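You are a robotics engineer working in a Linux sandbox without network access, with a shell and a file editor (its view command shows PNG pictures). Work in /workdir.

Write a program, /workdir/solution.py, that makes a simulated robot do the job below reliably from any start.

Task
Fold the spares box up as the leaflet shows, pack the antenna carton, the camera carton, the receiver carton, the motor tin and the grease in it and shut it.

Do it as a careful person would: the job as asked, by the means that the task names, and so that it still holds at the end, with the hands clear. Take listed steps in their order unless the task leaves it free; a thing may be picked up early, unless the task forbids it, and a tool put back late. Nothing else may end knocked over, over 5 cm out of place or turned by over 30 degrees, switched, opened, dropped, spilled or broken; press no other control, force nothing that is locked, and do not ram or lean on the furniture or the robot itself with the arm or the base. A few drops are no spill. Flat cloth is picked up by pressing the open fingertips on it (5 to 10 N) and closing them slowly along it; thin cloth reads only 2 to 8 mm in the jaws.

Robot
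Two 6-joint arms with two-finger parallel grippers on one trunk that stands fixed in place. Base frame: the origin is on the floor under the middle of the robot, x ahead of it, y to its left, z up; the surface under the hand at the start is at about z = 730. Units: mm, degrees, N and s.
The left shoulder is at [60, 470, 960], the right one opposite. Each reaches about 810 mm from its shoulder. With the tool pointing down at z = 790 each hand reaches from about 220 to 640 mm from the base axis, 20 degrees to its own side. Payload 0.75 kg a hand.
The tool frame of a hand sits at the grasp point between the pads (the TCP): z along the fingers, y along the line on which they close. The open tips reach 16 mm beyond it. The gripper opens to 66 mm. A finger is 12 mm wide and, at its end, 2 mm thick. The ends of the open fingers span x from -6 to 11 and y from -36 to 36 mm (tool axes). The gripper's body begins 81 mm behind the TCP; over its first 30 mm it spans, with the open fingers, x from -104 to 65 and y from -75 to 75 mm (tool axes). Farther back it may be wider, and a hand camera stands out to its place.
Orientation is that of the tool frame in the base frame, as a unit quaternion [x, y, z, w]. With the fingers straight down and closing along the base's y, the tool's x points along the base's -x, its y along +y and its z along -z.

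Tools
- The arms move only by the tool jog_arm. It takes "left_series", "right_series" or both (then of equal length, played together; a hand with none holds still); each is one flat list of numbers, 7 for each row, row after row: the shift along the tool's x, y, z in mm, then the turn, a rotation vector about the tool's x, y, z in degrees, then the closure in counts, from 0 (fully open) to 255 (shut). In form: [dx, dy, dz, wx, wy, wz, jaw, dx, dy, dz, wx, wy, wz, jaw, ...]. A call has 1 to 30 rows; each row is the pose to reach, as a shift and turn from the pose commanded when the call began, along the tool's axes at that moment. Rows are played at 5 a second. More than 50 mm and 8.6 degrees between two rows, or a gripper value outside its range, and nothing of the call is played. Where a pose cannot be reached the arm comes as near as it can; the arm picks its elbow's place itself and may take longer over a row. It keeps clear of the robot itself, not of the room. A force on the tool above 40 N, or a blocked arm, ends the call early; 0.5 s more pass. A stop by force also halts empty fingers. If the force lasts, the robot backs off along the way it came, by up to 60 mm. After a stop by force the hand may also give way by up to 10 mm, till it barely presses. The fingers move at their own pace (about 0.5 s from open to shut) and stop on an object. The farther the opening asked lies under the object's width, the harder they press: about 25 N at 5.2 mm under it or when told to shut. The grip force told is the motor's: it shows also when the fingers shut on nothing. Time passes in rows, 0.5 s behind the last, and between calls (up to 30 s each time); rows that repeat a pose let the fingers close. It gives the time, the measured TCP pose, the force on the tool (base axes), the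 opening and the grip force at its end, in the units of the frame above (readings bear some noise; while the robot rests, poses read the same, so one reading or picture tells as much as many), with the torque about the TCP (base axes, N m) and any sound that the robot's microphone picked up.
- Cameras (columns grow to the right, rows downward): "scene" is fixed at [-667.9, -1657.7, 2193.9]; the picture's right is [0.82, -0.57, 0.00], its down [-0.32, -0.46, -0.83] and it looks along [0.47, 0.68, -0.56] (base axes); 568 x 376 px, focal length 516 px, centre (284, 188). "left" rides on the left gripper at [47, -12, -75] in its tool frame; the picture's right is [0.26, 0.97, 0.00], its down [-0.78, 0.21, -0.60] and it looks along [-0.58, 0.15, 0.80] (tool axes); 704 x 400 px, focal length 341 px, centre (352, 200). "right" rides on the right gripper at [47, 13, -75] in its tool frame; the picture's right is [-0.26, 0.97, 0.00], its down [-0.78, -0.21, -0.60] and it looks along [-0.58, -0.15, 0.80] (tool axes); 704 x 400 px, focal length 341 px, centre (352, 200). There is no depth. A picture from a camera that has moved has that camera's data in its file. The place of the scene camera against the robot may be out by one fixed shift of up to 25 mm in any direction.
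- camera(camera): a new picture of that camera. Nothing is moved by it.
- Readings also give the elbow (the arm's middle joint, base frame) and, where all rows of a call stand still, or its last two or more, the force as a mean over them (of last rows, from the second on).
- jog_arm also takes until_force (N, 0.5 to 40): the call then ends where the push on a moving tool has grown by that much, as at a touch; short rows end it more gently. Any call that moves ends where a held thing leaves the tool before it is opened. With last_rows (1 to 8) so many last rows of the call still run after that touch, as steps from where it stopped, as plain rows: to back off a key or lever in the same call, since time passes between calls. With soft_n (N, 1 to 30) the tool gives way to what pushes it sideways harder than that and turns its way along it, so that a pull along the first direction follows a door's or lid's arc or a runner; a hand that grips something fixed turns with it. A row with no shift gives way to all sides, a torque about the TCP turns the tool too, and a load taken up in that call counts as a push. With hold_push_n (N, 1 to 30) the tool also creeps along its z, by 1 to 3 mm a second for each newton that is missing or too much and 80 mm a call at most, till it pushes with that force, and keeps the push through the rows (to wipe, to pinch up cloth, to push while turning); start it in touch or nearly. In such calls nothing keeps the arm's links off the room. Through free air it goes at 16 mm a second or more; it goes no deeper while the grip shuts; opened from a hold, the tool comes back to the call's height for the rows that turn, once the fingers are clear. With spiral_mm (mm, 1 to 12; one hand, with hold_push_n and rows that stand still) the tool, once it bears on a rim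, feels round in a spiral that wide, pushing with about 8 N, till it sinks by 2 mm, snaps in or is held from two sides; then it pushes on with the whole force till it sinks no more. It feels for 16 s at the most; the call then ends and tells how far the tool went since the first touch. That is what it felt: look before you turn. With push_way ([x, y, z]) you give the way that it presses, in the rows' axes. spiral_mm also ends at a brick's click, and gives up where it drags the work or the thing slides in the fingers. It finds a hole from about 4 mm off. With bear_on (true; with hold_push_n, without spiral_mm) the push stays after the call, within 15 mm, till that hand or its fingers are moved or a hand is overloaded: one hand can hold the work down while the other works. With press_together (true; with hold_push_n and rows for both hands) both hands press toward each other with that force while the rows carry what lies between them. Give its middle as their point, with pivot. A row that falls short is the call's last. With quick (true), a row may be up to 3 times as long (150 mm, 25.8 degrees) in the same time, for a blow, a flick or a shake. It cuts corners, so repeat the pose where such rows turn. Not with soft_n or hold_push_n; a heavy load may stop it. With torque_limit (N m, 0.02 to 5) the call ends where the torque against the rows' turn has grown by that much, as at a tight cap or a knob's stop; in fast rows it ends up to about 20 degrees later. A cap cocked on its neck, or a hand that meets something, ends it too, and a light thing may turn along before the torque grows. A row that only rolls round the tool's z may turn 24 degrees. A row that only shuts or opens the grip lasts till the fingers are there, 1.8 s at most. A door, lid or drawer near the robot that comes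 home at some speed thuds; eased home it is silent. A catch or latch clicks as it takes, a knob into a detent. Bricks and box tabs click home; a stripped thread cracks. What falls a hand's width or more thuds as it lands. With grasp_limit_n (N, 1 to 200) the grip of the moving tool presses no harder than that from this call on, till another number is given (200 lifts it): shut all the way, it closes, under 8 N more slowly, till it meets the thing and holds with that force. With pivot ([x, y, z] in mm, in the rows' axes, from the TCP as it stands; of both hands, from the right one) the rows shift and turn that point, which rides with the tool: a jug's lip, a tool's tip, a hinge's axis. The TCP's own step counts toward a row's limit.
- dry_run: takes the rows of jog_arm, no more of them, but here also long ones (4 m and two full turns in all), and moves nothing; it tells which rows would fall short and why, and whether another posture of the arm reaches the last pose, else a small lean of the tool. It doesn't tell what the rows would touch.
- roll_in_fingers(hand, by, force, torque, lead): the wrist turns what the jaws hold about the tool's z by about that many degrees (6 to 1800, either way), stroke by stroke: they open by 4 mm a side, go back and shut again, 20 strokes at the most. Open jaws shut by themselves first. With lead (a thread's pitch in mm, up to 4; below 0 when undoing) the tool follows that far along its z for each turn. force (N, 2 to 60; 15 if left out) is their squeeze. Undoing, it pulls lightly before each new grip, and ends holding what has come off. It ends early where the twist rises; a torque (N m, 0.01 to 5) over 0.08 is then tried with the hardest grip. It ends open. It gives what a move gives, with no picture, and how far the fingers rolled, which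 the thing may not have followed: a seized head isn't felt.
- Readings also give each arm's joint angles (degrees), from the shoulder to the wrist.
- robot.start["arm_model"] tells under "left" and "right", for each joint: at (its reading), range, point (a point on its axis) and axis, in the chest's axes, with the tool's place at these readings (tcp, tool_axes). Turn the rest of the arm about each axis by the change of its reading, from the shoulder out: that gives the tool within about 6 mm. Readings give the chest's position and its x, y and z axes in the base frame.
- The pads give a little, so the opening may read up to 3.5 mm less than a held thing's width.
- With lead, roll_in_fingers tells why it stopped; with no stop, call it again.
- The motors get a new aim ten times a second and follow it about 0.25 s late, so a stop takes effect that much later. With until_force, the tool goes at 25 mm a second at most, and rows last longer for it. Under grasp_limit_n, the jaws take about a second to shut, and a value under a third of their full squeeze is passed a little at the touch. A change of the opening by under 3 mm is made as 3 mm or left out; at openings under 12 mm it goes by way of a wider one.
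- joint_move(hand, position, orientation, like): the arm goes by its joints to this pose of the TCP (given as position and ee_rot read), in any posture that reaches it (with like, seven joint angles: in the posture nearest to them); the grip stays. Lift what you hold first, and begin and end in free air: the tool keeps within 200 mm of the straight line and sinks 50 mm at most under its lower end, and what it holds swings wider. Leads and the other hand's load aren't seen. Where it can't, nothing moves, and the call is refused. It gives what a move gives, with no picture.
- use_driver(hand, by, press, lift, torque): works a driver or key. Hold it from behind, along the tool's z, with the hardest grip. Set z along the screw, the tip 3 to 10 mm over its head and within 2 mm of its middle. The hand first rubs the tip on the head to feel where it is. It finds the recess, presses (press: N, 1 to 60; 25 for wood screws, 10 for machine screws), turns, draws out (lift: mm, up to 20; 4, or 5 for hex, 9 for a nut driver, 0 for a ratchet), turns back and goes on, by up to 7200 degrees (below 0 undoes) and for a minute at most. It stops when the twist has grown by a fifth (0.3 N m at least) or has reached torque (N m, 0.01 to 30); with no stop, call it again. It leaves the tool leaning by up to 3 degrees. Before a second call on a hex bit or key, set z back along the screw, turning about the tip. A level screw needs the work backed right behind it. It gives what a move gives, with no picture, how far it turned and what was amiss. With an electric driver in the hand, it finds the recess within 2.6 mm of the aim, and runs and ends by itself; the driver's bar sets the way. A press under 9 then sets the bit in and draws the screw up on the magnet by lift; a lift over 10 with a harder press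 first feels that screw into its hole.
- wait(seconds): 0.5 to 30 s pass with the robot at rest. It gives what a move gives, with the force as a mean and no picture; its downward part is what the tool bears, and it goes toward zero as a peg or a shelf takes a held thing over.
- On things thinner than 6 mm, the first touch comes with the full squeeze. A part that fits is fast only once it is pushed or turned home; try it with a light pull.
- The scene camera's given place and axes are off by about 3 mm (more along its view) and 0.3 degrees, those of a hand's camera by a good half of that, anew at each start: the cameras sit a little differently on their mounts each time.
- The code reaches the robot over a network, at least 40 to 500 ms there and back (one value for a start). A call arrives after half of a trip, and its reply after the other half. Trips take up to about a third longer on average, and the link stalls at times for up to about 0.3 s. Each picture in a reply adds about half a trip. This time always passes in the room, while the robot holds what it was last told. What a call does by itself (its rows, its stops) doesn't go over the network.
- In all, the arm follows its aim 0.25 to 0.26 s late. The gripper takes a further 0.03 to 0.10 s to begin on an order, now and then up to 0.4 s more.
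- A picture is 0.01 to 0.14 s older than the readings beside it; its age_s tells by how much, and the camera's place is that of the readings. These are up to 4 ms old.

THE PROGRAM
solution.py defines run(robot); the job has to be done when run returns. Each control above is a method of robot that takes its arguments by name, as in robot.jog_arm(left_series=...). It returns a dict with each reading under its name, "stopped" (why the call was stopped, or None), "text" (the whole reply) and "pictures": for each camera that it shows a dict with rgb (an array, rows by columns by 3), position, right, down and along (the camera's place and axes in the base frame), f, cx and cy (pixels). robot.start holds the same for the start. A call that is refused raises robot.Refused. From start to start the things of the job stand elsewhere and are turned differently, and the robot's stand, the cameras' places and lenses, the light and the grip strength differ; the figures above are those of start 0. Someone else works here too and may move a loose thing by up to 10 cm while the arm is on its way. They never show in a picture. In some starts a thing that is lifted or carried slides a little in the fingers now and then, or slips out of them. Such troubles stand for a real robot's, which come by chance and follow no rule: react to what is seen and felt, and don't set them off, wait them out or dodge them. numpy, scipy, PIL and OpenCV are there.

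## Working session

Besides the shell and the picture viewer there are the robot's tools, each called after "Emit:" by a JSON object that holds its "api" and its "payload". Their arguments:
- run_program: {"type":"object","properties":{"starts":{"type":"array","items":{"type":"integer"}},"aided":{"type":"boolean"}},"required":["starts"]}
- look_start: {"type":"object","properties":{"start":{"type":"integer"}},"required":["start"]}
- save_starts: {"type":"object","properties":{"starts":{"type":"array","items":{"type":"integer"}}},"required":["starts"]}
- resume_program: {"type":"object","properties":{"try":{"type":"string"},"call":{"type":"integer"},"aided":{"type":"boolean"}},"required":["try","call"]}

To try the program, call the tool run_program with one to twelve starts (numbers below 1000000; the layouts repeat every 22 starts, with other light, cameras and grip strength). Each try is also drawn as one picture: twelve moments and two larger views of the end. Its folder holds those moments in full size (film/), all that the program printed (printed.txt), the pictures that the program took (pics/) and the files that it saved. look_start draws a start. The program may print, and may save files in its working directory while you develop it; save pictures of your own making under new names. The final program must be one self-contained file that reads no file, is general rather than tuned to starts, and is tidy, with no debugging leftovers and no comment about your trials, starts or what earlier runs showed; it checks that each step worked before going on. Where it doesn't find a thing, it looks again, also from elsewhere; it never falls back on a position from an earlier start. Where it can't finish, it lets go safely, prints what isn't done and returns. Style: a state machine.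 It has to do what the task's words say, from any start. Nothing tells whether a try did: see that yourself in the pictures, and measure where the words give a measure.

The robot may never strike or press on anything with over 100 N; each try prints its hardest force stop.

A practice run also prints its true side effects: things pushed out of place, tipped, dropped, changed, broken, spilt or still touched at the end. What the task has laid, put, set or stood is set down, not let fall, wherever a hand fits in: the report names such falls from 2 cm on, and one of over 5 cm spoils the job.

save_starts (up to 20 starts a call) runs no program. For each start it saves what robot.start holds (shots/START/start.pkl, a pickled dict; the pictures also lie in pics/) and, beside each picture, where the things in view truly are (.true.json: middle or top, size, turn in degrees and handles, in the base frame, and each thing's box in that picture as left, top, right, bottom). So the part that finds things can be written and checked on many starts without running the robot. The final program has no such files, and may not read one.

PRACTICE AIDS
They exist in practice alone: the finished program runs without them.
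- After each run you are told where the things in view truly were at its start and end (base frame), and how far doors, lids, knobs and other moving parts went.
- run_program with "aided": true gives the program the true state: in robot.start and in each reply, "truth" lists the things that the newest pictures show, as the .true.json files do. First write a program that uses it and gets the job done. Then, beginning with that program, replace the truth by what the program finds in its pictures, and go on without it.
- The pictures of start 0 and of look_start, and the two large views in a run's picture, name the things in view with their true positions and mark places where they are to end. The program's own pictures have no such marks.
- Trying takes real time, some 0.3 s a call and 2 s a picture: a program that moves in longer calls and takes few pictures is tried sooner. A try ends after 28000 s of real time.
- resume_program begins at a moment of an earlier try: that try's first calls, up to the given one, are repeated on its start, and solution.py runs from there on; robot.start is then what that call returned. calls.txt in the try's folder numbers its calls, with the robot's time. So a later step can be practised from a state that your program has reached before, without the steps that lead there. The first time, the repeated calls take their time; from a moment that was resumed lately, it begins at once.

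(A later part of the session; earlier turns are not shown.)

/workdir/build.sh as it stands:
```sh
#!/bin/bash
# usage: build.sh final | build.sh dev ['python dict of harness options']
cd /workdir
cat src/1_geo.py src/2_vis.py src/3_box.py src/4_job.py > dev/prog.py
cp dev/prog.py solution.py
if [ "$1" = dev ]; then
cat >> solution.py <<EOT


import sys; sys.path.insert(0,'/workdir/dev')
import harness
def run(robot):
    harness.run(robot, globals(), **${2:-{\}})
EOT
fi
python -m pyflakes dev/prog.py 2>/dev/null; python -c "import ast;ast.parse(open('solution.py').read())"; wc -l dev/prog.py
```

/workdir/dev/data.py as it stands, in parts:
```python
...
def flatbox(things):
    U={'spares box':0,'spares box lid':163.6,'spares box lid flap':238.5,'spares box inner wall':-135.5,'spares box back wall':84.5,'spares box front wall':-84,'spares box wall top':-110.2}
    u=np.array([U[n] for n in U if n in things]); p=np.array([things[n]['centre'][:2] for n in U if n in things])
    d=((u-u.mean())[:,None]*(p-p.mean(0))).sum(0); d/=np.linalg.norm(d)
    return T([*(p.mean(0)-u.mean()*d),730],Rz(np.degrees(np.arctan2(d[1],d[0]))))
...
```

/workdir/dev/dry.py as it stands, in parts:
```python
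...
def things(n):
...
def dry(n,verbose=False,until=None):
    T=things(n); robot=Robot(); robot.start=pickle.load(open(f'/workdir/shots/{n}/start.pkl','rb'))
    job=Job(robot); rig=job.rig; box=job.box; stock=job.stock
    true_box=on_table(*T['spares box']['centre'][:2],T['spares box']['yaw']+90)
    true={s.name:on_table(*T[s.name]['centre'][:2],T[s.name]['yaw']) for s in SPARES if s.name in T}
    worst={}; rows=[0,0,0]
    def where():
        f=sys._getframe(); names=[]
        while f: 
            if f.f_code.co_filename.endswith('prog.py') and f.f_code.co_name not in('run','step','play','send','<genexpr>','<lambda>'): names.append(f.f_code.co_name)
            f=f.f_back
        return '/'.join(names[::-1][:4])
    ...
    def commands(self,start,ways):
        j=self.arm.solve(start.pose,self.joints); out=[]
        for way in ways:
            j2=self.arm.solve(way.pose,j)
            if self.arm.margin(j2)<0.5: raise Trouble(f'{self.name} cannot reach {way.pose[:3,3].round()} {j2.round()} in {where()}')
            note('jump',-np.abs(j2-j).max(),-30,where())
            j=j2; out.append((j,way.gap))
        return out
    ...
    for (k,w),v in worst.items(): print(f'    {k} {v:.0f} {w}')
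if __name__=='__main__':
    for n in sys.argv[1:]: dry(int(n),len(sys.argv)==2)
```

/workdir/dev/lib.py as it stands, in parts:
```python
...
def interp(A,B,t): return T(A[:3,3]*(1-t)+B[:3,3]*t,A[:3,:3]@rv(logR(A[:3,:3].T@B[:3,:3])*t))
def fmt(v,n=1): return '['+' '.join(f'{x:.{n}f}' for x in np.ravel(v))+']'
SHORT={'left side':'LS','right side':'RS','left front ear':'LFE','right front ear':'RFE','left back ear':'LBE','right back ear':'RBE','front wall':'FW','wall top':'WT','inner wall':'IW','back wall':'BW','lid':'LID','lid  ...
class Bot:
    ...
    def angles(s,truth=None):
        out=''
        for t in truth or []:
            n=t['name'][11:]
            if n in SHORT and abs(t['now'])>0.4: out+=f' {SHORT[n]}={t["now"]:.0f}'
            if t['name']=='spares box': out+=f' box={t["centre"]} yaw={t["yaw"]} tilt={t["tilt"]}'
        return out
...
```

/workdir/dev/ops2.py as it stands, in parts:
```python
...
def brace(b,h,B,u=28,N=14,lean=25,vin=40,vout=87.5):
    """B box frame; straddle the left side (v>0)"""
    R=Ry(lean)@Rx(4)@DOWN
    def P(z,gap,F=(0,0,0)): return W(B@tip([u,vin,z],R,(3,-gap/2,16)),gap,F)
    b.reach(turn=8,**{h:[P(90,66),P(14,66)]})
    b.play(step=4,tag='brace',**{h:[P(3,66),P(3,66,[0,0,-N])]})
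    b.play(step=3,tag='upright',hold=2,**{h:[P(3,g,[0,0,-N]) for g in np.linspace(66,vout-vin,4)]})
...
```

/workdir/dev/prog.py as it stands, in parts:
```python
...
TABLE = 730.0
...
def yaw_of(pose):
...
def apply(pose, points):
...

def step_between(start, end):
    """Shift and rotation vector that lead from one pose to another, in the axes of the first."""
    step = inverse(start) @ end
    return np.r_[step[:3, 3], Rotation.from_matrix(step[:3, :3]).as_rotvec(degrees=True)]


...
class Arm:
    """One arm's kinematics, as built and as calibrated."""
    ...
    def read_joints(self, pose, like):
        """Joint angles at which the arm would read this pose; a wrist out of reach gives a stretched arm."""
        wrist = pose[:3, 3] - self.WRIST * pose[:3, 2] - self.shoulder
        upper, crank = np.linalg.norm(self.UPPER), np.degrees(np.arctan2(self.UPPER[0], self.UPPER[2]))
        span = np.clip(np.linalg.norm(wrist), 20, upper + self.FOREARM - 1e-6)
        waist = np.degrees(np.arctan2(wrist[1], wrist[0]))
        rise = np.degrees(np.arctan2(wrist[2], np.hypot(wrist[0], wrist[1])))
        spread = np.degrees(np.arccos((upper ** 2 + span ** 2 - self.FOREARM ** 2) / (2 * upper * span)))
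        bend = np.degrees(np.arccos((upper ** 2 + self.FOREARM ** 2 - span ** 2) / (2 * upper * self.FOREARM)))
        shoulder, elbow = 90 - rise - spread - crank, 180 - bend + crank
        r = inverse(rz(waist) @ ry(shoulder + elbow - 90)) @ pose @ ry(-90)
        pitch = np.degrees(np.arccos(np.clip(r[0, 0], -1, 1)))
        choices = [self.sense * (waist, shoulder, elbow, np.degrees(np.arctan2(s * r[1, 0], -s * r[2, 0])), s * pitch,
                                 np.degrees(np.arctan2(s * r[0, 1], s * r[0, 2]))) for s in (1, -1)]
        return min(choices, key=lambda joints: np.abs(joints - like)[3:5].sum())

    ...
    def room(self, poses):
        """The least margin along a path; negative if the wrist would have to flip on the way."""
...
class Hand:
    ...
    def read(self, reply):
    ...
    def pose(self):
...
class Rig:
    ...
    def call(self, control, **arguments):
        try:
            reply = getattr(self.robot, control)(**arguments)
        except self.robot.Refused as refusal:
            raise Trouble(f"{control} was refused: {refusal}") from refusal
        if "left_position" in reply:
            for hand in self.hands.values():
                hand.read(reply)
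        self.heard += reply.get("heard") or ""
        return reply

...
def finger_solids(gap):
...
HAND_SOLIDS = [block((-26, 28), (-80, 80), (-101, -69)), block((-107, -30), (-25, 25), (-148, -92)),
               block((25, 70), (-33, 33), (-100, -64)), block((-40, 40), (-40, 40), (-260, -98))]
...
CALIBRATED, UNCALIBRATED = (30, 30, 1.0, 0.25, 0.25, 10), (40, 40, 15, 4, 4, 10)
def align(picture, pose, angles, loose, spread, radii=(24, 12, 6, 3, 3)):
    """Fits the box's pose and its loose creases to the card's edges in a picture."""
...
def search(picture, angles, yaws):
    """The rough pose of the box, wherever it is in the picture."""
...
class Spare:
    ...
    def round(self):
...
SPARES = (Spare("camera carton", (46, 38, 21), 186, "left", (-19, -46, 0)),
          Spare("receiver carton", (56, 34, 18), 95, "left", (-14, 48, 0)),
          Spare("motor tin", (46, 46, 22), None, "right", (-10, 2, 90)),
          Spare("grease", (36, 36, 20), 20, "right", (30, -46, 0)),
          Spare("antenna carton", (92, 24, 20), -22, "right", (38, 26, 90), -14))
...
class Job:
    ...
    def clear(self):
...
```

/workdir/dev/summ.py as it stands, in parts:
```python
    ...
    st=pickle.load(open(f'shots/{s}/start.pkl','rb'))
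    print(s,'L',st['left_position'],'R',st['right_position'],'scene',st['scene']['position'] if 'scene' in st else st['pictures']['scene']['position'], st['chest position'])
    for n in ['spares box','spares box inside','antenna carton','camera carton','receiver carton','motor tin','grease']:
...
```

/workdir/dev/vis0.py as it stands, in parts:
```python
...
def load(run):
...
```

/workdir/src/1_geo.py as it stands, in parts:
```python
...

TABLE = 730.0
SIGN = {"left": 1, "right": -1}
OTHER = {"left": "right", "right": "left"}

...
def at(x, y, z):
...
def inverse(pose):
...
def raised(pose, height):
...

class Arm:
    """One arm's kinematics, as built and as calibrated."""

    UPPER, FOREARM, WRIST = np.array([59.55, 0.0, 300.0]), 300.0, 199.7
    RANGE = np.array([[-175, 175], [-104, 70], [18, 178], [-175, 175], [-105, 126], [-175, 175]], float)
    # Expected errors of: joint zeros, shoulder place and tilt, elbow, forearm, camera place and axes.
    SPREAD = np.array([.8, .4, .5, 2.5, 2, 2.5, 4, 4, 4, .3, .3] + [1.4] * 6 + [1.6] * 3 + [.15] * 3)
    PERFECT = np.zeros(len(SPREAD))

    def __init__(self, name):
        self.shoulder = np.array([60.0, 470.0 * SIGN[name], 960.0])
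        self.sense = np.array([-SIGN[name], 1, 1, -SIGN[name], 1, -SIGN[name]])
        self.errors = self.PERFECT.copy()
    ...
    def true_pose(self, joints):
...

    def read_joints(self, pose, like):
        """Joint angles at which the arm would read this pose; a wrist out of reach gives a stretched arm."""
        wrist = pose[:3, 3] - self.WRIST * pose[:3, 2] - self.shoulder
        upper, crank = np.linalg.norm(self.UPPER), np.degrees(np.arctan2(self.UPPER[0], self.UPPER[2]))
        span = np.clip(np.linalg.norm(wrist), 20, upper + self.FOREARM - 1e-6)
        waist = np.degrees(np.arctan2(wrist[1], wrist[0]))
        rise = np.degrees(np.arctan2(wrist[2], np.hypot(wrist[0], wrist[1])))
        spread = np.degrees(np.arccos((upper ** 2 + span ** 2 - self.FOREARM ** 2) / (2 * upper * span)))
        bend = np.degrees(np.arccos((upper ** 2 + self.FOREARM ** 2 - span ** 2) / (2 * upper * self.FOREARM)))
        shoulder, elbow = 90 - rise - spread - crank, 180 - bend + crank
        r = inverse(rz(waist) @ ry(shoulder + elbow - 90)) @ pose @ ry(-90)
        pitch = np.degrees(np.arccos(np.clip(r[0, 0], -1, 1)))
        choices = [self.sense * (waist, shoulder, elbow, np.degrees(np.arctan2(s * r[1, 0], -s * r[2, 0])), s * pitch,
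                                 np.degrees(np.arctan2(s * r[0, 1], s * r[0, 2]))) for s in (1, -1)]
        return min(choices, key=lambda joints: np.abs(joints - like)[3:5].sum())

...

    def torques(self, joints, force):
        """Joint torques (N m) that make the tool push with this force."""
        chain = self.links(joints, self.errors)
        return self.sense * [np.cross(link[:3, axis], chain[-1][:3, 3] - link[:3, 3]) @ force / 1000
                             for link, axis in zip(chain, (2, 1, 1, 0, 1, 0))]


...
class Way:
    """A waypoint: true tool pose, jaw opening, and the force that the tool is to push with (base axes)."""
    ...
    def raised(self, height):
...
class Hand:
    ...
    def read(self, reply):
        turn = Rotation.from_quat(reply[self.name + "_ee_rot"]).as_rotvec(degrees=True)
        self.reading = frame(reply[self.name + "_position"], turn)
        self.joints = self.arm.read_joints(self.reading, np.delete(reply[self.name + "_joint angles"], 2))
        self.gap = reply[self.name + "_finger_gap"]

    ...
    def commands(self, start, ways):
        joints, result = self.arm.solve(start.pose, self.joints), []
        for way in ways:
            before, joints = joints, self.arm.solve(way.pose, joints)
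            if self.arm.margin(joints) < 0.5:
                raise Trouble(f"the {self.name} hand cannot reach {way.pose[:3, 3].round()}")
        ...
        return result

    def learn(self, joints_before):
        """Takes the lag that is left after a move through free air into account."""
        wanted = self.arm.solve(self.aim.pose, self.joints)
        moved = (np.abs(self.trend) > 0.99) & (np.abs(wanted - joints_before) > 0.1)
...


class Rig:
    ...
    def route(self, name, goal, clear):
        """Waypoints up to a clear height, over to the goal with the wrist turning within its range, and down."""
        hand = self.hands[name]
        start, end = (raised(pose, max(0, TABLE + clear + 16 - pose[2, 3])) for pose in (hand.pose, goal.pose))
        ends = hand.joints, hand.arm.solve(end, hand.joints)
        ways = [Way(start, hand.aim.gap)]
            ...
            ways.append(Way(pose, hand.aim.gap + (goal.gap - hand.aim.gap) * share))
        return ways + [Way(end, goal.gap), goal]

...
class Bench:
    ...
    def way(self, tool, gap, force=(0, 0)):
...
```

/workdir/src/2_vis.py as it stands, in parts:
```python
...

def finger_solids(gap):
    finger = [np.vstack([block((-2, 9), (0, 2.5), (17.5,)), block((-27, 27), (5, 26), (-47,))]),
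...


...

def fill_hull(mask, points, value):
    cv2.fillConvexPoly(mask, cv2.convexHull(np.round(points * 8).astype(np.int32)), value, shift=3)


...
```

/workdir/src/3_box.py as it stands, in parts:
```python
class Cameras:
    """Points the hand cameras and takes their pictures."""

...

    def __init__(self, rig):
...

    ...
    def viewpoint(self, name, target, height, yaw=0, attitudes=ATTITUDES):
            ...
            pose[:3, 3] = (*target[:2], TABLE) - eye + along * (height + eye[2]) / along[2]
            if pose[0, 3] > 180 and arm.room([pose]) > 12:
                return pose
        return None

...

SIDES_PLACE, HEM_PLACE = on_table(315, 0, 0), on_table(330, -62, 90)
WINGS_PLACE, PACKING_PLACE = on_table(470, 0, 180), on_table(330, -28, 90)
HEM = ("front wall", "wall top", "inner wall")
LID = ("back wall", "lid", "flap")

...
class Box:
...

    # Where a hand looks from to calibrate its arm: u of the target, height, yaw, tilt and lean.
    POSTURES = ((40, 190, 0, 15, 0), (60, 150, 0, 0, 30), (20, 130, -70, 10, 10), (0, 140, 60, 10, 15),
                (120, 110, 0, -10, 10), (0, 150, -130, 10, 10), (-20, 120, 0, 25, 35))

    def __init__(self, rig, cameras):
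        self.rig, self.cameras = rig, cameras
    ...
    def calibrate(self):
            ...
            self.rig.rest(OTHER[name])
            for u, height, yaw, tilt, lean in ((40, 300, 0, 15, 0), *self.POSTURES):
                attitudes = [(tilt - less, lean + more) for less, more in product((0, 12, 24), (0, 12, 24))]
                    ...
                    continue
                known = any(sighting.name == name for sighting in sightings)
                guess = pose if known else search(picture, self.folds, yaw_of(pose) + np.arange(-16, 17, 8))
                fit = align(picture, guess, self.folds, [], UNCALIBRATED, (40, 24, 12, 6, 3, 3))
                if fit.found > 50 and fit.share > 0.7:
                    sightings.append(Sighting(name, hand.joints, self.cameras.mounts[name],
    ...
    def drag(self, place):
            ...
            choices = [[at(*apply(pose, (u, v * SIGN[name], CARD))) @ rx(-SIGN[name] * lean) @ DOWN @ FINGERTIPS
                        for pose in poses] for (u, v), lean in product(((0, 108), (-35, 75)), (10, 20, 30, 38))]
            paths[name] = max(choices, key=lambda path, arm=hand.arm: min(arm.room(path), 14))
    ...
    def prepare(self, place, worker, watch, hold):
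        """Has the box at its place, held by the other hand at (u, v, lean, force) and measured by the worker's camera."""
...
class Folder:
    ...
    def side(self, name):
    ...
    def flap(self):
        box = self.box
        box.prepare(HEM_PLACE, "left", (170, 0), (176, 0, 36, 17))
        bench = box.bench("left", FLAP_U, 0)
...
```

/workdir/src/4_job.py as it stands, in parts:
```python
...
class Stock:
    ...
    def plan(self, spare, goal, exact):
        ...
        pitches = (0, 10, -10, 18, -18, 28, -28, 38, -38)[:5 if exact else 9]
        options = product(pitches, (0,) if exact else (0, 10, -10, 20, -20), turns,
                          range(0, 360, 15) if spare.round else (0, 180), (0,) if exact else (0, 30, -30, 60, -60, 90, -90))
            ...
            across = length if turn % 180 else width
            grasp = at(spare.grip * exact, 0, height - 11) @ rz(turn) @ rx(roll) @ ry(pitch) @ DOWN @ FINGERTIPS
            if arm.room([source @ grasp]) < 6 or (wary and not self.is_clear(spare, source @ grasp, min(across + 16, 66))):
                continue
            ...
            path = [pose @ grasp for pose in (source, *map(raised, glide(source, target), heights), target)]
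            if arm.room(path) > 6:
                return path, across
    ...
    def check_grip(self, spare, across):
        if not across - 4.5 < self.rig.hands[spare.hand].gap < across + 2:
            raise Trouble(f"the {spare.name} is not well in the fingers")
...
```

```bash
cd /workdir; python - <<'EOF'
s=open('src/3_box.py').read()
old=s[s.index("    POSTURES = ("):s.index("    def __init__(self, rig, cameras):")]
s=s.replace(old,'''    POSTURES = ((40, 280, 0, 15, 0), (130, 110, 0, -15, 30), (190, 100, -40, 0, 0), (-50, 110, -120, 0, 30),
                (-50, 110, 0, 30, 45), (60, 110, 160, 15, 45), (-50, 140, 160, 30, -10))

''')
s=s.replace('''            if pose[0, 3] > 180 and arm.room([pose]) > 12:
                return pose''','''            x, _, z = apply(pose, np.vstack(HAND_SOLIDS + finger_solids(66))).T
            off_the_robot = pose[0, 3] > 180 and not np.any((x < 190) & (z < 860))
            if off_the_robot and z.min() > TABLE + 50 and arm.room([pose]) > 12:
                return pose''')
s=s.replace("in ((40, 300, 0, 15, 0), *self.POSTURES):","in self.POSTURES:")
old=s[s.index("                known = any(sighting"):s.index("                if fit.found > 50 and fit.share > 0.7:")]
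s=s.replace(old,'''                fit = align(picture, pose, self.folds, [], UNCALIBRATED, (40, 24, 12, 6, 3, 3))
                if fit.share < 0.85:
                    guess = search(picture, self.folds, yaw_of(pose) + np.arange(-16, 17, 8))
                    fit = max(fit, align(picture, guess, self.folds, [], UNCALIBRATED), key=lambda each: each.found)
''')
open('src/3_box.py','w').write(s)
EOF
cat > dev/harness.py <<'EOF'
import sys,os,glob,pickle,time,traceback,io,numpy as np,cv2,enum
from collections import Counter
SHORT={'left side':'LS','right side':'RS','left front ear':'LFE','right front ear':'RFE','left back ear':'LBE','right back ear':'RBE','front wall':'FW','wall top':'WT','inner wall':'IW','back wall':'BW','lid':'LID','lid flap':'FLAP','left lid wing':'LW','right lid wing':'RW'}
MINE={'lid flap':'flap','left lid wing':'left wing','right lid wing':'right wing'}
def fmt(v,n=0): return '['+' '.join(f'{x:.{n}f}' for x in np.ravel(v))+']'
def run(robot,G,until=None,patch=None,pics=True):
    out=open('trace.txt','w',buffering=1); T={}; seen={}; S=dict(n=0,t=0,last=robot.start); summary=[]; shots=[]
    def log(*a): print(*a,file=out)
    def note(r):
        for t in r.get('truth') or []: T[t['name']]=t
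        if 'left_position' in r: S['last']=r; S['t']=r.get('t',S['t'])
    def changes():
        o=''
        for k,t in T.items():
            n=k[11:]
            if n in SHORT:
                if abs(t['now']-seen.get(n,0))>0.9: o+=f' {SHORT[n]}={t["now"]:.0f}'; seen[n]=t['now']
            elif k=='spares box' or k in [s.name for s in G['SPARES']]:
                v=np.array([*t['centre'],t['yaw'],t.get('tilt',0)])
                if k not in seen or np.abs(v-seen[k]).max()>1.5:
                    if k in seen: o+=f' {k.split()[-1] if k=="spares box" else k.split()[0]}={fmt(t["centre"])}@{t["yaw"]+90*(k=="spares box"):.0f}'+(f'/{t["tilt"]}' if t.get('tilt') else '')
                    seen[k]=v
        return o
    def where():
        f=sys._getframe(); names=[]
        while f:
            if f.f_globals is G and f.f_code.co_name not in('run','step','play','send','call','<genexpr>','<lambda>'): names.append(f.f_code.co_name); 
            f=f.f_back
        return '/'.join(names[::-1][1:][-3:] or names)
    note(robot.start); changes()
    if patch: exec(open(patch).read(),G)
    job=G['Job'](robot) if 'left' in (robot.start.get('pictures') or {}) and robot.start.get('t',0)<0.01 else None
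    classes={k:v for k,v in G.items() if isinstance(v,type) and getattr(v,'__module__',None)==G['__name__']}
    class Pk(pickle.Pickler):
        def persistent_id(s,o):
            if o is robot: return ('robot',)
            if isinstance(o,enum.Enum): return ('enum',type(o).__name__,o.name)
            if isinstance(o,type) and classes.get(o.__name__) is o: return ('class',o.__name__)
            if type(o).__name__=='Spare': return ('spare',o.name)
            if callable(o) and getattr(o,'hook',0): return ('none',)
    class Up(pickle.Unpickler):
        def persistent_load(s,p):
            return {'robot':lambda:robot,'enum':lambda:G[p[1]][p[2]],'class':lambda:G[p[1]],'spare':lambda:[x for x in G['SPARES'] if x.name==p[1]][0],'none':lambda:None}[p[0]]()
    def key(r): return (round(r.get('t',-1),1),*np.round(r['left_position'],0),*np.round(r['right_position'],0))
    ck=[]
    if job is None:
        for fn in sorted(glob.glob('/workdir/runs/*/ckpt.pkl'),reverse=True):
            try: c=[c for c in pickle.load(open(fn,'rb')) if np.abs(np.subtract(c['key'],key(robot.start))).max()<1.1]
            except Exception: continue
            if c: c=c[-1]; job=Up(io.BytesIO(c['job'])).load(); S['n']=c['n']; T.update({**c['T'],**T}); changes(); log('resumed',fn,c['n']); break
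        else: print('no checkpoint',key(robot.start)); return
        job.visits.clear(); job.troubles.clear()
    def call(self,control,**a):
        try: r=call0(self,control,**a)
        except G['Trouble'] as e: log('REFUSED',e); raise
        S['n']+=1; note(r); S['cam']=control=='camera'
        if control=='camera': S['shot']=r['pictures'][a['camera']]; return r
        o=f"#{S['n']} {S['t']:.0f}s {where()}"
        for h,hand in self.hands.items():
            if h+'_series' in a or a.get('hand')==h:
                o+=f" |{h[0].upper()} e={fmt(hand.pose[:3,3]-hand.aim.pose[:3,3],1)} F={fmt(r[h+'_wrist_force'])} g={r[h+'_finger_gap']:.1f}"
        if r.get('heard'): o+=' HEARD '+r['heard']
        if r.get('stopped'): o+=' STOPPED '+r['stopped'][:80]
        o+=''.join(' !!'+k[:90] for k in r if 'out of reach' in k or 'short' in k)
        log(o+changes()); return r
    call0=G['Rig'].call; G['Rig'].call=call
    def take(self,name):
        p=take0(self,name); S['pic']=p
        if pics:
            fn=os.path.abspath(f"im_{S['n']:03d}.png"); cv2.imwrite(fn,S['shot']['rgb'][...,::-1])
            shots.append(dict(n=S['n'],name=name,file=fn,camera=p.camera,lens=(p.focal,p.centre,p.shape),white=p.white,free=np.packbits(p.free),T=dict(T),pose=job.box.pose,guesses=list(job.box.guesses),moved=job.box.moved,where=where(),joints=self.rig.hands[name].joints,mount=self.mounts[name]))
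        return p
    take0=G['Cameras'].take; G['Cameras'].take=take
    def truebox():
        t=T['spares box']; return G['on_table'](*t['centre'][:2],t['yaw']+90)
    def measure(*a):
        t0=time.process_time(); f=measure0(*a); o=f"  #{S['n']} fit n={f.found} share={f.share:.2f} {time.process_time()-t0:.1f}s"
        if 'spares box' in T:
            d=G['step_between'](truebox(),f.pose); o+=f" err={fmt(d[[0,1,5]],1)}"
            for k,s in SHORT.items():
                tr=T.get('spares box '+k,{}).get('now',np.nan); e=f.angles[MINE.get(k,k)]
                if abs(tr-e)>2.5 or MINE.get(k,k) in a[3]: o+=f' {s}:{e:.0f}/{tr:.0f}'
        else: o+=' '+fmt([*f.pose[:2,3],G['yaw_of'](f.pose)])+''.join(f' {s}:{f.angles[MINE.get(k,k)]:.0f}' for k,s in SHORT.items() if MINE.get(k,k) in a[3])
        log(o); return f
    measure0=G['measure']; G['measure']=measure
    def calibrate(arms,s,box):
        t0=time.process_time(); r=cal0(arms,s,box)
        log(f"  #{S['n']} calib {s[-1].name} misfit={r[1]:.0f} info={s[-1].information[0,0]:.0f} {time.process_time()-t0:.1f}s"+(f" err={fmt(G['step_between'](truebox(),r[0])[[0,1,5]],1)}" if 'spares box' in T else '')); return r
    cal0=G['calibrate']; G['calibrate']=calibrate
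    def spot(self,pic,spare):
        p=spot0(self,pic,spare); t=T.get(spare.name)
        if p is None:
            if 'survey' not in where(): log(f"  #{S['n']} {spare.name} NOT SEEN")
        else: log(f"  #{S['n']} {spare.name} {fmt(p[:3,3])}"+(f" err={fmt(p[:2,3]-t['centre'][:2],1)} {0 if spare.round else (G['yaw_of'](p)-t['yaw']+90)%180-90:.0f}" if t else ''))
        return p
    spot0=G['Stock'].spot; G['Stock'].spot=spot
    def pr(*a): s=' '.join(map(str,a)); log('PRINT',s); summary.append(f"#{S['n']} {s[:150]}")
    G['print']=pr; G['log']=log; G['TRUTH']=T
    class Stop(Exception): pass
    def step(self):
        if until and self.state.name==until: raise Stop
        if not S.get('cam'):
            pass
        b=io.BytesIO(); Pk(b).dump(self); 
        log(f"== {self.state.name} {self.visits[self.state]} at call {S['n']}")
        step0(self)
    def prepared(self,*a,**k):
        return prep0(self,*a,**k)
    step0=G['Job'].step
    def step(self):
        b=io.BytesIO(); Pk(b).dump(self); ck.append(dict(key=key(S['last']),n=S['n'],job=b.getvalue(),T=dict(T)))
        pickle.dump(ck,open('ckpt.pkl','wb')); pickle.dump(shots,open('shots.pkl','wb'))
        log(f"== {self.state.name} {self.visits[self.state]} at call {S['n']}")
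        if until and self.state.name==until: raise Stop
        step0(self)
    G['Job'].step=step
    try: job.run()
    except Stop: pass
    except Exception: s=traceback.format_exc(); log(s); summary.append(s[-700:])
    finally:
        pickle.dump(shots,open('shots.pkl','wb'))
        summary.append(f"{job.state.name} t={S['t']:.0f} "+' '.join(f'{k.name[:3]}{v}' for k,v in job.visits.items()))
        log('END',summary[-1]); print('\n'.join(summary[-7:]))
EOF
./build.sh final; python dev/dry.py 1 2 3 4 5 6 7 8 9 10 > /tmp/d1.txt & python dev/dry.py 11 12 13 14 15 16 17 18 19 20 21 > /tmp/d2.txt; wait; cat /tmp/d1.txt /tmp/d2.txt | grep -v 'ears/ear\|flatten_back\|16 flap\|15 wings\|7 shut'
```

```text
1613 dev/prog.py
Trouble while trying to find the flat box: right cannot reach [385.   3. 876.] [  56.   28.  103.   42.   -2. -180.] in calibrate/calibrate/look
Trouble while trying to find the flat box: right cannot reach [385.   3. 876.] [  56.   28.  103.   42.   -2. -180.] in calibrate/calibrate/look
Trouble while trying to find the flat box: right cannot reach [385.   3. 876.] [  56.   28.  103.   42.   -2. -180.] in calibrate/calibrate/look
1 CALIBRATE 0 rows,calls,pics [951, 54, 39] time 283
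Trouble while trying to find the flat box: right cannot reach [411.  14. 876.] [ 53.  31.  98. 127.   4.  94.] in calibrate/calibrate/look
Trouble while trying to find the flat box: right cannot reach [411.  14. 876.] [ 53.  31.  98. 127.   4.  94.] in calibrate/calibrate/look
Trouble while trying to find the flat box: right cannot reach [411.  14. 876.] [ 53.  31.  98. 127.   4.  94.] in calibrate/calibrate/look
2 CALIBRATE 0 rows,calls,pics [1020, 57, 42] time 303
3 DONE 3 rows,calls,pics [3410, 307, 62] time 1051
    hh 16 hem/lock_hem
Trouble while trying to find the flat box: left cannot reach [386. 114. 876.] [ 47.  15. 123. 172.   4.  40.] in calibrate/calibrate/look
Trouble while trying to find the flat box: left cannot reach [386. 114. 876.] [ 47.  15. 123. 172.   4.  40.] in calibrate/calibrate/look
Trouble while trying to find the flat box: left cannot reach [386. 114. 876.] [ 47.  15. 123. 172.   4.  40.] in calibrate/calibrate/look
4 CALIBRATE 0 rows,calls,pics [399, 27, 18] time 125
5 DONE 3 rows,calls,pics [3394, 307, 62] time 1048
    hh 16 hem/lock_hem
Trouble while trying to make room for folding: right cannot reach [324. -39. 961.] [ 42.  17. 115. -81. -48. 177.] in clear/survey/look
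Trouble while letting go: right cannot reach [ 325. -238.  921.] [  28.   -9.  138. -125.  -30. -178.] in recover/let_go/let_go/rest
Trouble while letting go: right cannot reach [ 325. -238.  921.] [  28.   -9.  138. -125.  -30. -178.] in recover/let_go/let_go/rest
Trouble while letting go: right cannot reach [ 325. -238.  921.] [  28.   -9.  138. -125.  -30. -178.] in recover/let_go/let_go/rest
Trouble while trying to make room for folding: right cannot reach [324. -39. 961.] [ 42.  17. 115. -81. -48. 177.] in clear/survey/look
Trouble while letting go: right cannot reach [ 325. -238.  921.] [  28.   -9.  138. -125.  -30. -178.] in recover/let_go/let_go/rest
Trouble while letting go: right cannot reach [ 325. -238.  921.] [  28.   -9.  138. -125.  -30. -178.] in recover/let_go/let_go/rest
Trouble while letting go: right cannot reach [ 325. -238.  921.] [  28.   -9.  138. -125.  -30. -178.] in recover/let_go/let_go/rest
Trouble while trying to make room for folding: right cannot reach [324. -39. 961.] [ 42.  17. 115. -81. -48. 177.] in clear/survey/look
Trouble while letting go: right cannot reach [ 325. -238.  921.] [  28.   -9.  138. -125.  -30. -178.] in recover/let_go/let_go/rest
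Trouble while letting go: right cannot reach [ 325. -238.  921.] [  28.   -9.  138. -125.  -30. -178.] in recover/let_go/let_go/rest
Trouble while letting go: right cannot reach [ 325. -238.  921.] [  28.   -9.  138. -125.  -30. -178.] in recover/let_go/let_go/rest
6 CLEAR 3 rows,calls,pics [302, 17, 14] time 91
    jump -320 calibrate/calibrate/look
    margin 1 calibrate/calibrate/look
    jump -31 recover/let_go/let_go/rest
Trouble while trying to find the flat box: left cannot reach [374. 153. 876.] [ 46.  10. 128.  87.  -2. 122.] in calibrate/calibrate/look
Trouble while trying to find the flat box: left cannot reach [374. 153. 876.] [ 46.  10. 128.  87.  -2. 122.] in calibrate/calibrate/look
Trouble while trying to find the flat box: left cannot reach [374. 153. 876.] [ 46.  10. 128.  87.  -2. 122.] in calibrate/calibrate/look
7 CALIBRATE 0 rows,calls,pics [393, 27, 18] time 124
Trouble while trying to find the flat box: left cannot reach [366. 169. 876.] [ 45.   7. 131.  79.  -1. 129.] in calibrate/calibrate/look
Trouble while trying to find the flat box: left cannot reach [366. 169. 876.] [ 45.   7. 131.  79.  -1. 129.] in calibrate/calibrate/look
Trouble while trying to find the flat box: left cannot reach [366. 169. 876.] [ 45.   7. 131.  79.  -1. 129.] in calibrate/calibrate/look
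8 CALIBRATE 0 rows,calls,pics [396, 27, 18] time 124
9 DONE 4 rows,calls,pics [3447, 317, 64] time 1070
    hh 16 hem/lock_hem
Trouble while trying to find the flat box: left cannot reach [364. 162. 876.] [ 46.   8. 130. 110.  -2.  99.] in calibrate/calibrate/look
Trouble while trying to find the flat box: left cannot reach [364. 162. 876.] [ 46.   8. 130. 110.  -2.  99.] in calibrate/calibrate/look
Trouble while trying to find the flat box: left cannot reach [364. 162. 876.] [ 46.   8. 130. 110.  -2.  99.] in calibrate/calibrate/look
10 CALIBRATE 0 rows,calls,pics [402, 27, 18] time 125
Trouble while trying to find the flat box: left cannot reach [390. 125. 876.] [ 48.  14. 122.  81.  -4. 130.] in calibrate/calibrate/look
Trouble while trying to find the flat box: left cannot reach [390. 125. 876.] [ 48.  14. 122.  81.  -4. 130.] in calibrate/calibrate/look
Trouble while trying to find the flat box: left cannot reach [390. 125. 876.] [ 48.  14. 122.  81.  -4. 130.] in calibrate/calibrate/look
11 CALIBRATE 0 rows,calls,pics [393, 27, 18] time 124
    jump -40 calibrate/calibrate/look
Trouble while trying to find the flat box: right cannot reach [409. -32. 876.] [ 50.  26. 107. 134.   4.  84.] in calibrate/calibrate/look
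Trouble while trying to find the flat box: right cannot reach [409. -32. 876.] [ 50.  26. 107. 134.   4.  84.] in calibrate/calibrate/look
Trouble while trying to find the flat box: right cannot reach [409. -32. 876.] [ 50.  26. 107. 134.   4.  84.] in calibrate/calibrate/look
12 CALIBRATE 0 rows,calls,pics [1029, 57, 42] time 305
13 DONE 6 rows,calls,pics [3585, 337, 68] time 1122
    hh 16 hem/lock_hem
Trouble while trying to find the flat box: left cannot reach [346. 120. 876.] [ 51.  11. 127. 131.   1.  84.] in calibrate/calibrate/look
Trouble while trying to find the flat box: left cannot reach [346. 120. 876.] [ 51.  11. 127. 131.   1.  84.] in calibrate/calibrate/look
Trouble while trying to find the flat box: left cannot reach [346. 120. 876.] [ 51.  11. 127. 131.   1.  84.] in calibrate/calibrate/look
14 CALIBRATE 0 rows,calls,pics [390, 27, 15] time 120
Trouble while trying to find the flat box: left cannot reach [379. 105. 876.] [ 50.  15. 122.  36.  -6. 177.] in calibrate/calibrate/look
Trouble while trying to find the flat box: left cannot reach [379. 105. 876.] [ 50.  15. 122.  36.  -6. 177.] in calibrate/calibrate/look
Trouble while trying to find the flat box: left cannot reach [379. 105. 876.] [ 50.  15. 122.  36.  -6. 177.] in calibrate/calibrate/look
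15 CALIBRATE 0 rows,calls,pics [396, 27, 18] time 124
16 DONE 4 rows,calls,pics [3463, 317, 64] time 1074
    hh 16 hem/lock_hem
Trouble while trying to find the flat box: left cannot reach [400.  91. 876.] [  50.   19.  118.   33.   -8. -180.] in calibrate/calibrate/look
Trouble while trying to find the flat box: left cannot reach [400.  91. 876.] [  50.   19.  118.   33.   -8. -180.] in calibrate/calibrate/look
Trouble while trying to find the flat box: left cannot reach [400.  91. 876.] [  50.   19.  118.   33.   -8. -180.] in calibrate/calibrate/look
17 CALIBRATE 0 rows,calls,pics [459, 30, 21] time 143
    jump -31 calibrate/calibrate/look
18 DONE 5 rows,calls,pics [3539, 327, 66] time 1101
    hh 16 hem/lock_hem
Trouble while trying to make room for folding: right cannot reach [325. -41. 961.] [ 41.  17. 114. -82. -48. 178.] in clear/survey/look
Trouble while letting go: right cannot reach [ 325. -239.  921.] [  27.   -9.  138. -126.  -31. -177.] in recover/let_go/let_go/rest
Trouble while letting go: right cannot reach [ 325. -239.  921.] [  27.   -9.  138. -126.  -31. -177.] in recover/let_go/let_go/rest
Trouble while letting go: right cannot reach [ 325. -239.  921.] [  27.   -9.  138. -126.  -31. -177.] in recover/let_go/let_go/rest
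Trouble while trying to make room for folding: right cannot reach [325. -41. 961.] [ 41.  17. 114. -82. -48. 178.] in clear/survey/look
Trouble while letting go: right cannot reach [ 325. -239.  921.] [  27.   -9.  138. -126.  -31. -177.] in recover/let_go/let_go/rest
Trouble while letting go: right cannot reach [ 325. -239.  921.] [  27.   -9.  138. -126.  -31. -177.] in recover/let_go/let_go/rest
Trouble while letting go: right cannot reach [ 325. -239.  921.] [  27.   -9.  138. -126.  -31. -177.] in recover/let_go/let_go/rest
Trouble while trying to make room for folding: right cannot reach [325. -41. 961.] [ 41.  17. 114. -82. -48. 178.] in clear/survey/look
Trouble while letting go: right cannot reach [ 325. -239.  921.] [  27.   -9.  138. -126.  -31. -177.] in recover/let_go/let_go/rest
Trouble while letting go: right cannot reach [ 325. -239.  921.] [  27.   -9.  138. -126.  -31. -177.] in recover/let_go/let_go/rest
Trouble while letting go: right cannot reach [ 325. -239.  921.] [  27.   -9.  138. -126.  -31. -177.] in recover/let_go/let_go/rest
19 CLEAR 3 rows,calls,pics [302, 17, 14] time 91
    jump -314 calibrate/calibrate/look
    margin 1 calibrate/calibrate/look
20 DONE 4 rows,calls,pics [3508, 316, 64] time 1082
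    table 9 clear/park/move/take
    hh 16 hem/lock_hem
21 DONE 5 rows,calls,pics [3532, 327, 66] time 1099
    hh 16 hem/lock_hem
```

```bash
cd /workdir; python - <<'EOF'
s=open('src/1_geo.py').read()
old=s[s.index("    def read_joints(self, pose, like):"):s.index("        wrist = pose[:3, 3] - self.WRIST * pose[:3, 2] - self.shoulder\n        upper, crank")]
s=s.replace(old,'''    def read_joints(self, pose, side=1):
        """Joint angles at which the arm would read this pose, with the wrist bent to this side."""
''')
old=s[s.index("        choices = [self.sense * (waist"):s.index("    def torques(self")]
s=s.replace(old,'''        roll, spin = np.degrees(np.arctan2(side * r[[1, 0], [0, 1]], side * r[[2, 0], [0, 2]] * (-1, 1)))
        return self.sense * (waist, shoulder, elbow, roll, side * pitch, spin)

    def solve(self, pose):
        """Joint readings at which the tool truly has this pose; a pose out of reach gives a stretched arm."""
        goal = pose
        for _ in range(3):
            joints = self.read_joints(goal) - self.errors[:6]
            goal = goal @ inverse(self.true_pose(joints)) @ pose
        return joints

    def margin(self, joints):
        """Degrees left to the nearest joint limit or to a straight wrist."""
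        return min(np.min(joints - self.RANGE[:, 0]), np.min(self.RANGE[:, 1] - joints))

    def room(self, poses):
        """The least margin along a path; negative if the wrist would have to flip on the way."""
        path = np.array([self.solve(pose) for pose in poses])
        return min(map(self.margin, path)) if np.all(np.abs(np.diff(path, axis=0)) < 70) else -1.0

''')
s=s.replace("[-175, 175], [-105, 126], [-175, 175]]","[-175, 175], [8, 126], [-175, 175]]")
s=s.replace('''self.arm.read_joints(self.reading, np.delete(reply[self.name + "_joint angles"], 2))''','''self.arm.read_joints(self.reading, 1 if reply[self.name + "_joint angles"][5] > 0 else -1)''')
s=s.replace("self.arm.solve(start.pose, self.joints)","self.arm.solve(start.pose)").replace("self.arm.solve(way.pose, joints)","self.arm.solve(way.pose)").replace("self.arm.solve(self.aim.pose, self.joints)","self.arm.solve(self.aim.pose)")
old=s[s.index("        ends = hand.joints, hand.arm.solve(end"):s.index("        return ways + [Way(end, goal.gap), goal]")]
s=s.replace(old,'''        first, last = hand.arm.solve(start), hand.arm.solve(end)
        ways = [Way(start, hand.aim.gap)]
        parts = 1 + int(np.abs(last - first).max() / 20)
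        for share in np.arange(1, parts) / parts:
            pose = hand.arm.true_pose(first + (last - first) * share)
            dip = start[2, 3] + (end[2, 3] - start[2, 3]) * share - pose[2, 3]
            ways.append(Way(raised(pose, max(dip, 0)), hand.aim.gap + (goal.gap - hand.aim.gap) * share))
''')
s=s.replace('''"""Waypoints up to a clear height, over to the goal with the wrist turning within its range, and down."""''','''"""Waypoints up to a clear height, over to the goal with all joints turning evenly, and down."""''')
# rows: avoid rounding every short leg up to its own row
open('src/1_geo.py','w').write(s)
s=open('dev/dry.py').read()
s=s.replace("solve(start.pose,self.joints)","solve(start.pose)").replace("solve(way.pose,j)","solve(way.pose)")
open('dev/dry.py','w').write(s)
EOF
cat > dryall.sh <<'EOF'
cd /workdir; ./build.sh final >/dev/null; python dev/dry.py 0 1 2 3 4 5 6 7 8 9 10 > /tmp/d1.txt 2>&1 & python dev/dry.py 11 12 13 14 15 16 17 18 19 20 21 > /tmp/d2.txt 2>&1; wait
cat /tmp/d1.txt /tmp/d2.txt | grep -v '^    ' | cut -c1-150 | uniq | awk '/DONE/{printf "%s:%s/%s ",$1,$3,$NF; next}{print}'; echo; cat /tmp/d1.txt /tmp/d2.txt | grep '^    ' | awk '{k=$1" "$3; n[k]++; if(!(k in m)||$2<m[k])m[k]=$2} END{for(k in n)print k,m[k],"x"n[k]}' | sort
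EOF
chmod +x dryall.sh; ./dryall.sh
```

```text
0:4/1114 1:5/1127 2:5/1133 3:3/1082 4:5/1126 5:3/1085 6:5/1123 7:4/1093 8:6/1150 9:4/1104 10:4/1092 11:5/1121 12:5/1124 13:6/1155 14:5/1120 15:5/1131 16:4/1104 17:5/1130 18:5/1135 Trouble while trying to make room for folding: the antenna carton cannot be reached
19 CLEAR 3 rows,calls,pics [423, 24, 17] time 126
20:4/1120 21:5/1128 
hh ears/ear 11 x21
hh ears/flatten_back_ear 12 x21
hh flap/flap/pry/go 2 x21
hh hem/lock_hem 16 x21
hh wings/wing/pry/go 16 x1
hh wings/wing/sweep 15 x21
plate clear/park/move 7 x1
plate clear/park/move/take 7 x1
plate ears/ear 7 x21
plate sides/side/prepare/bring -11 x2
table clear/park/move/take 9 x1
table shut/shut/go/go 7 x21
```

```bash
cd /workdir/dev; python - <<'EOF'
from prog import *
from dry import things
a=Arm('right')
for n in range(22):
    T=things(n); o=[]
    for s in SPARES:
        t=T[s.name]; sh=Arm(s.hand).shoulder; d=np.subtract(t['centre'][:2],sh[:2]); r=np.linalg.norm(d)
        if r>590: o.append(f"{s.name[:4]} r={r:.0f} rel={(t['yaw']-np.degrees(np.arctan2(d[1],d[0]))+90)%180-90:.0f}")
    print(n,o)
EOF
```

```text
0 ['grea r=678 rel=-66', 'ante r=644 rel=-83']
1 ['moto r=676 rel=-42', 'grea r=606 rel=81']
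2 []
3 ['ante r=646 rel=-26']
4 []
5 ['ante r=643 rel=-89']
6 []
7 []
8 []
9 ['ante r=614 rel=-6']
10 []
11 ['ante r=620 rel=-45']
12 ['grea r=596 rel=-68']
13 ['came r=591 rel=19', 'moto r=610 rel=-36']
14 []
15 ['ante r=612 rel=60']
16 []
17 []
18 ['moto r=662 rel=53']
19 ['ante r=659 rel=79']
20 ['grea r=706 rel=-13']
21 ['grea r=608 rel=60']
```

```bash
cd /workdir; python - <<'EOF'
s=open('src/1_geo.py').read()
s=s.replace('''        """The least margin along a path; negative if the wrist would have to flip on the way."""
        path = np.array([self.solve(pose) for pose in poses])
        return min(map(self.margin, path)) if np.all(np.abs(np.diff(path, axis=0)) < 70) else -1.0
''','''        """The least margin along a path; negative if the wrist would flip or the hand meet the robot's stand."""
        path = np.array([self.solve(pose) for pose in poses])
        x, _, z = np.vstack([apply(pose, np.vstack(HAND_SOLIDS)) for pose in poses]).T
        if np.any(np.abs(np.diff(path, axis=0)) > 70) or np.any((x < STAND_FRONT) & (z < STAND_TOP)):
            return -1.0
        return min(map(self.margin, path))
''')
s=s.replace('TABLE = 730.0\n','TABLE = 730.0\nSTAND_FRONT, STAND_TOP = 176.0, 838.0\n')
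v=open('src/2_vis.py').read()
blk=v[v.index("def finger_solids(gap):"):v.index("def fill_hull(")]
v=v.replace(blk,''); open('src/2_vis.py','w').write(v)
s=s.replace('''class Arm:
''',blk+'''class Arm:
''')
open('src/1_geo.py','w').write(s)
s=open('src/3_box.py').read()
old=s[s.index("            x, _, z = apply(pose, np.vstack(HAND_SOLIDS + finger"):s.index("                return pose\n        return None")]
s=s.replace(old,'''            lowest = apply(pose, np.vstack(HAND_SOLIDS + finger_solids(66)))[:, 2].min()
            if pose[0, 3] > 180 and lowest > TABLE + 50 and arm.room([pose, raised(pose, -25)]) > 10:
''')
s=s.replace("product(((0, 108), (-35, 75)), (10, 20, 30, 38))","product(((0, 108), (45, 75), (-35, 75)), (10, 20, 30, 38))")
s=s.replace('box.prepare(HEM_PLACE, "left", (170, 0)','box.prepare(HEM_PLACE, "left", (215, 0)')
open('src/3_box.py','w').write(s)
s=open('src/4_job.py').read()
s=s.replace("(0, 10, -10, 20, -20), turns","(0, 10, -10, 20, -20, 26, -26), turns")
s=s.replace("grasp = at(spare.grip * exact, 0, height - 11) @","depth = max(height - 11, 2 + (across / 2 + 8) * abs(np.sin(np.radians(roll))))\n            grasp = at(spare.grip * exact, 0, depth) @")
s=s.replace("arm.room([source @ grasp]) < 6","arm.room([source @ grasp]) < 4").replace("if arm.room(path) > 6","if arm.room(path) > 4")
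s=s.replace("gap < across + 2:","gap < across + 6:")
open('src/4_job.py','w').write(s)
EOF
./dryall.sh
```

```text
0:4/1111 1:5/1124 2:5/1132 3:3/1082 4:5/1124 5:3/1085 6:5/1135 7:4/1093 8:6/1145 9:4/1103 10:4/1091 11:5/1120 12:5/1131 13:6/1152 14:5/1125 15:5/1129 16:4/1103 17:5/1127 18:5/1125 19:4/1108 20:4/1107 21:5/1134 
hh ears/ear 11 x22
hh ears/flatten_back_ear 12 x22
hh hem/lock_hem 16 x22
hh wings/wing/pry/go 16 x1
hh wings/wing/sweep 15 x22
margin calibrate/calibrate/look 3 x1
margin clear/park/move 4 x6
margin clear/park/move/take 4 x6
margin pack/move/take 6 x1
plate ears/ear 7 x22
table shut/shut/go/go 7 x22
```

```bash
cd /workdir; ./build.sh dev "dict(until='EARS')"
```

```text
1611 dev/prog.py
```

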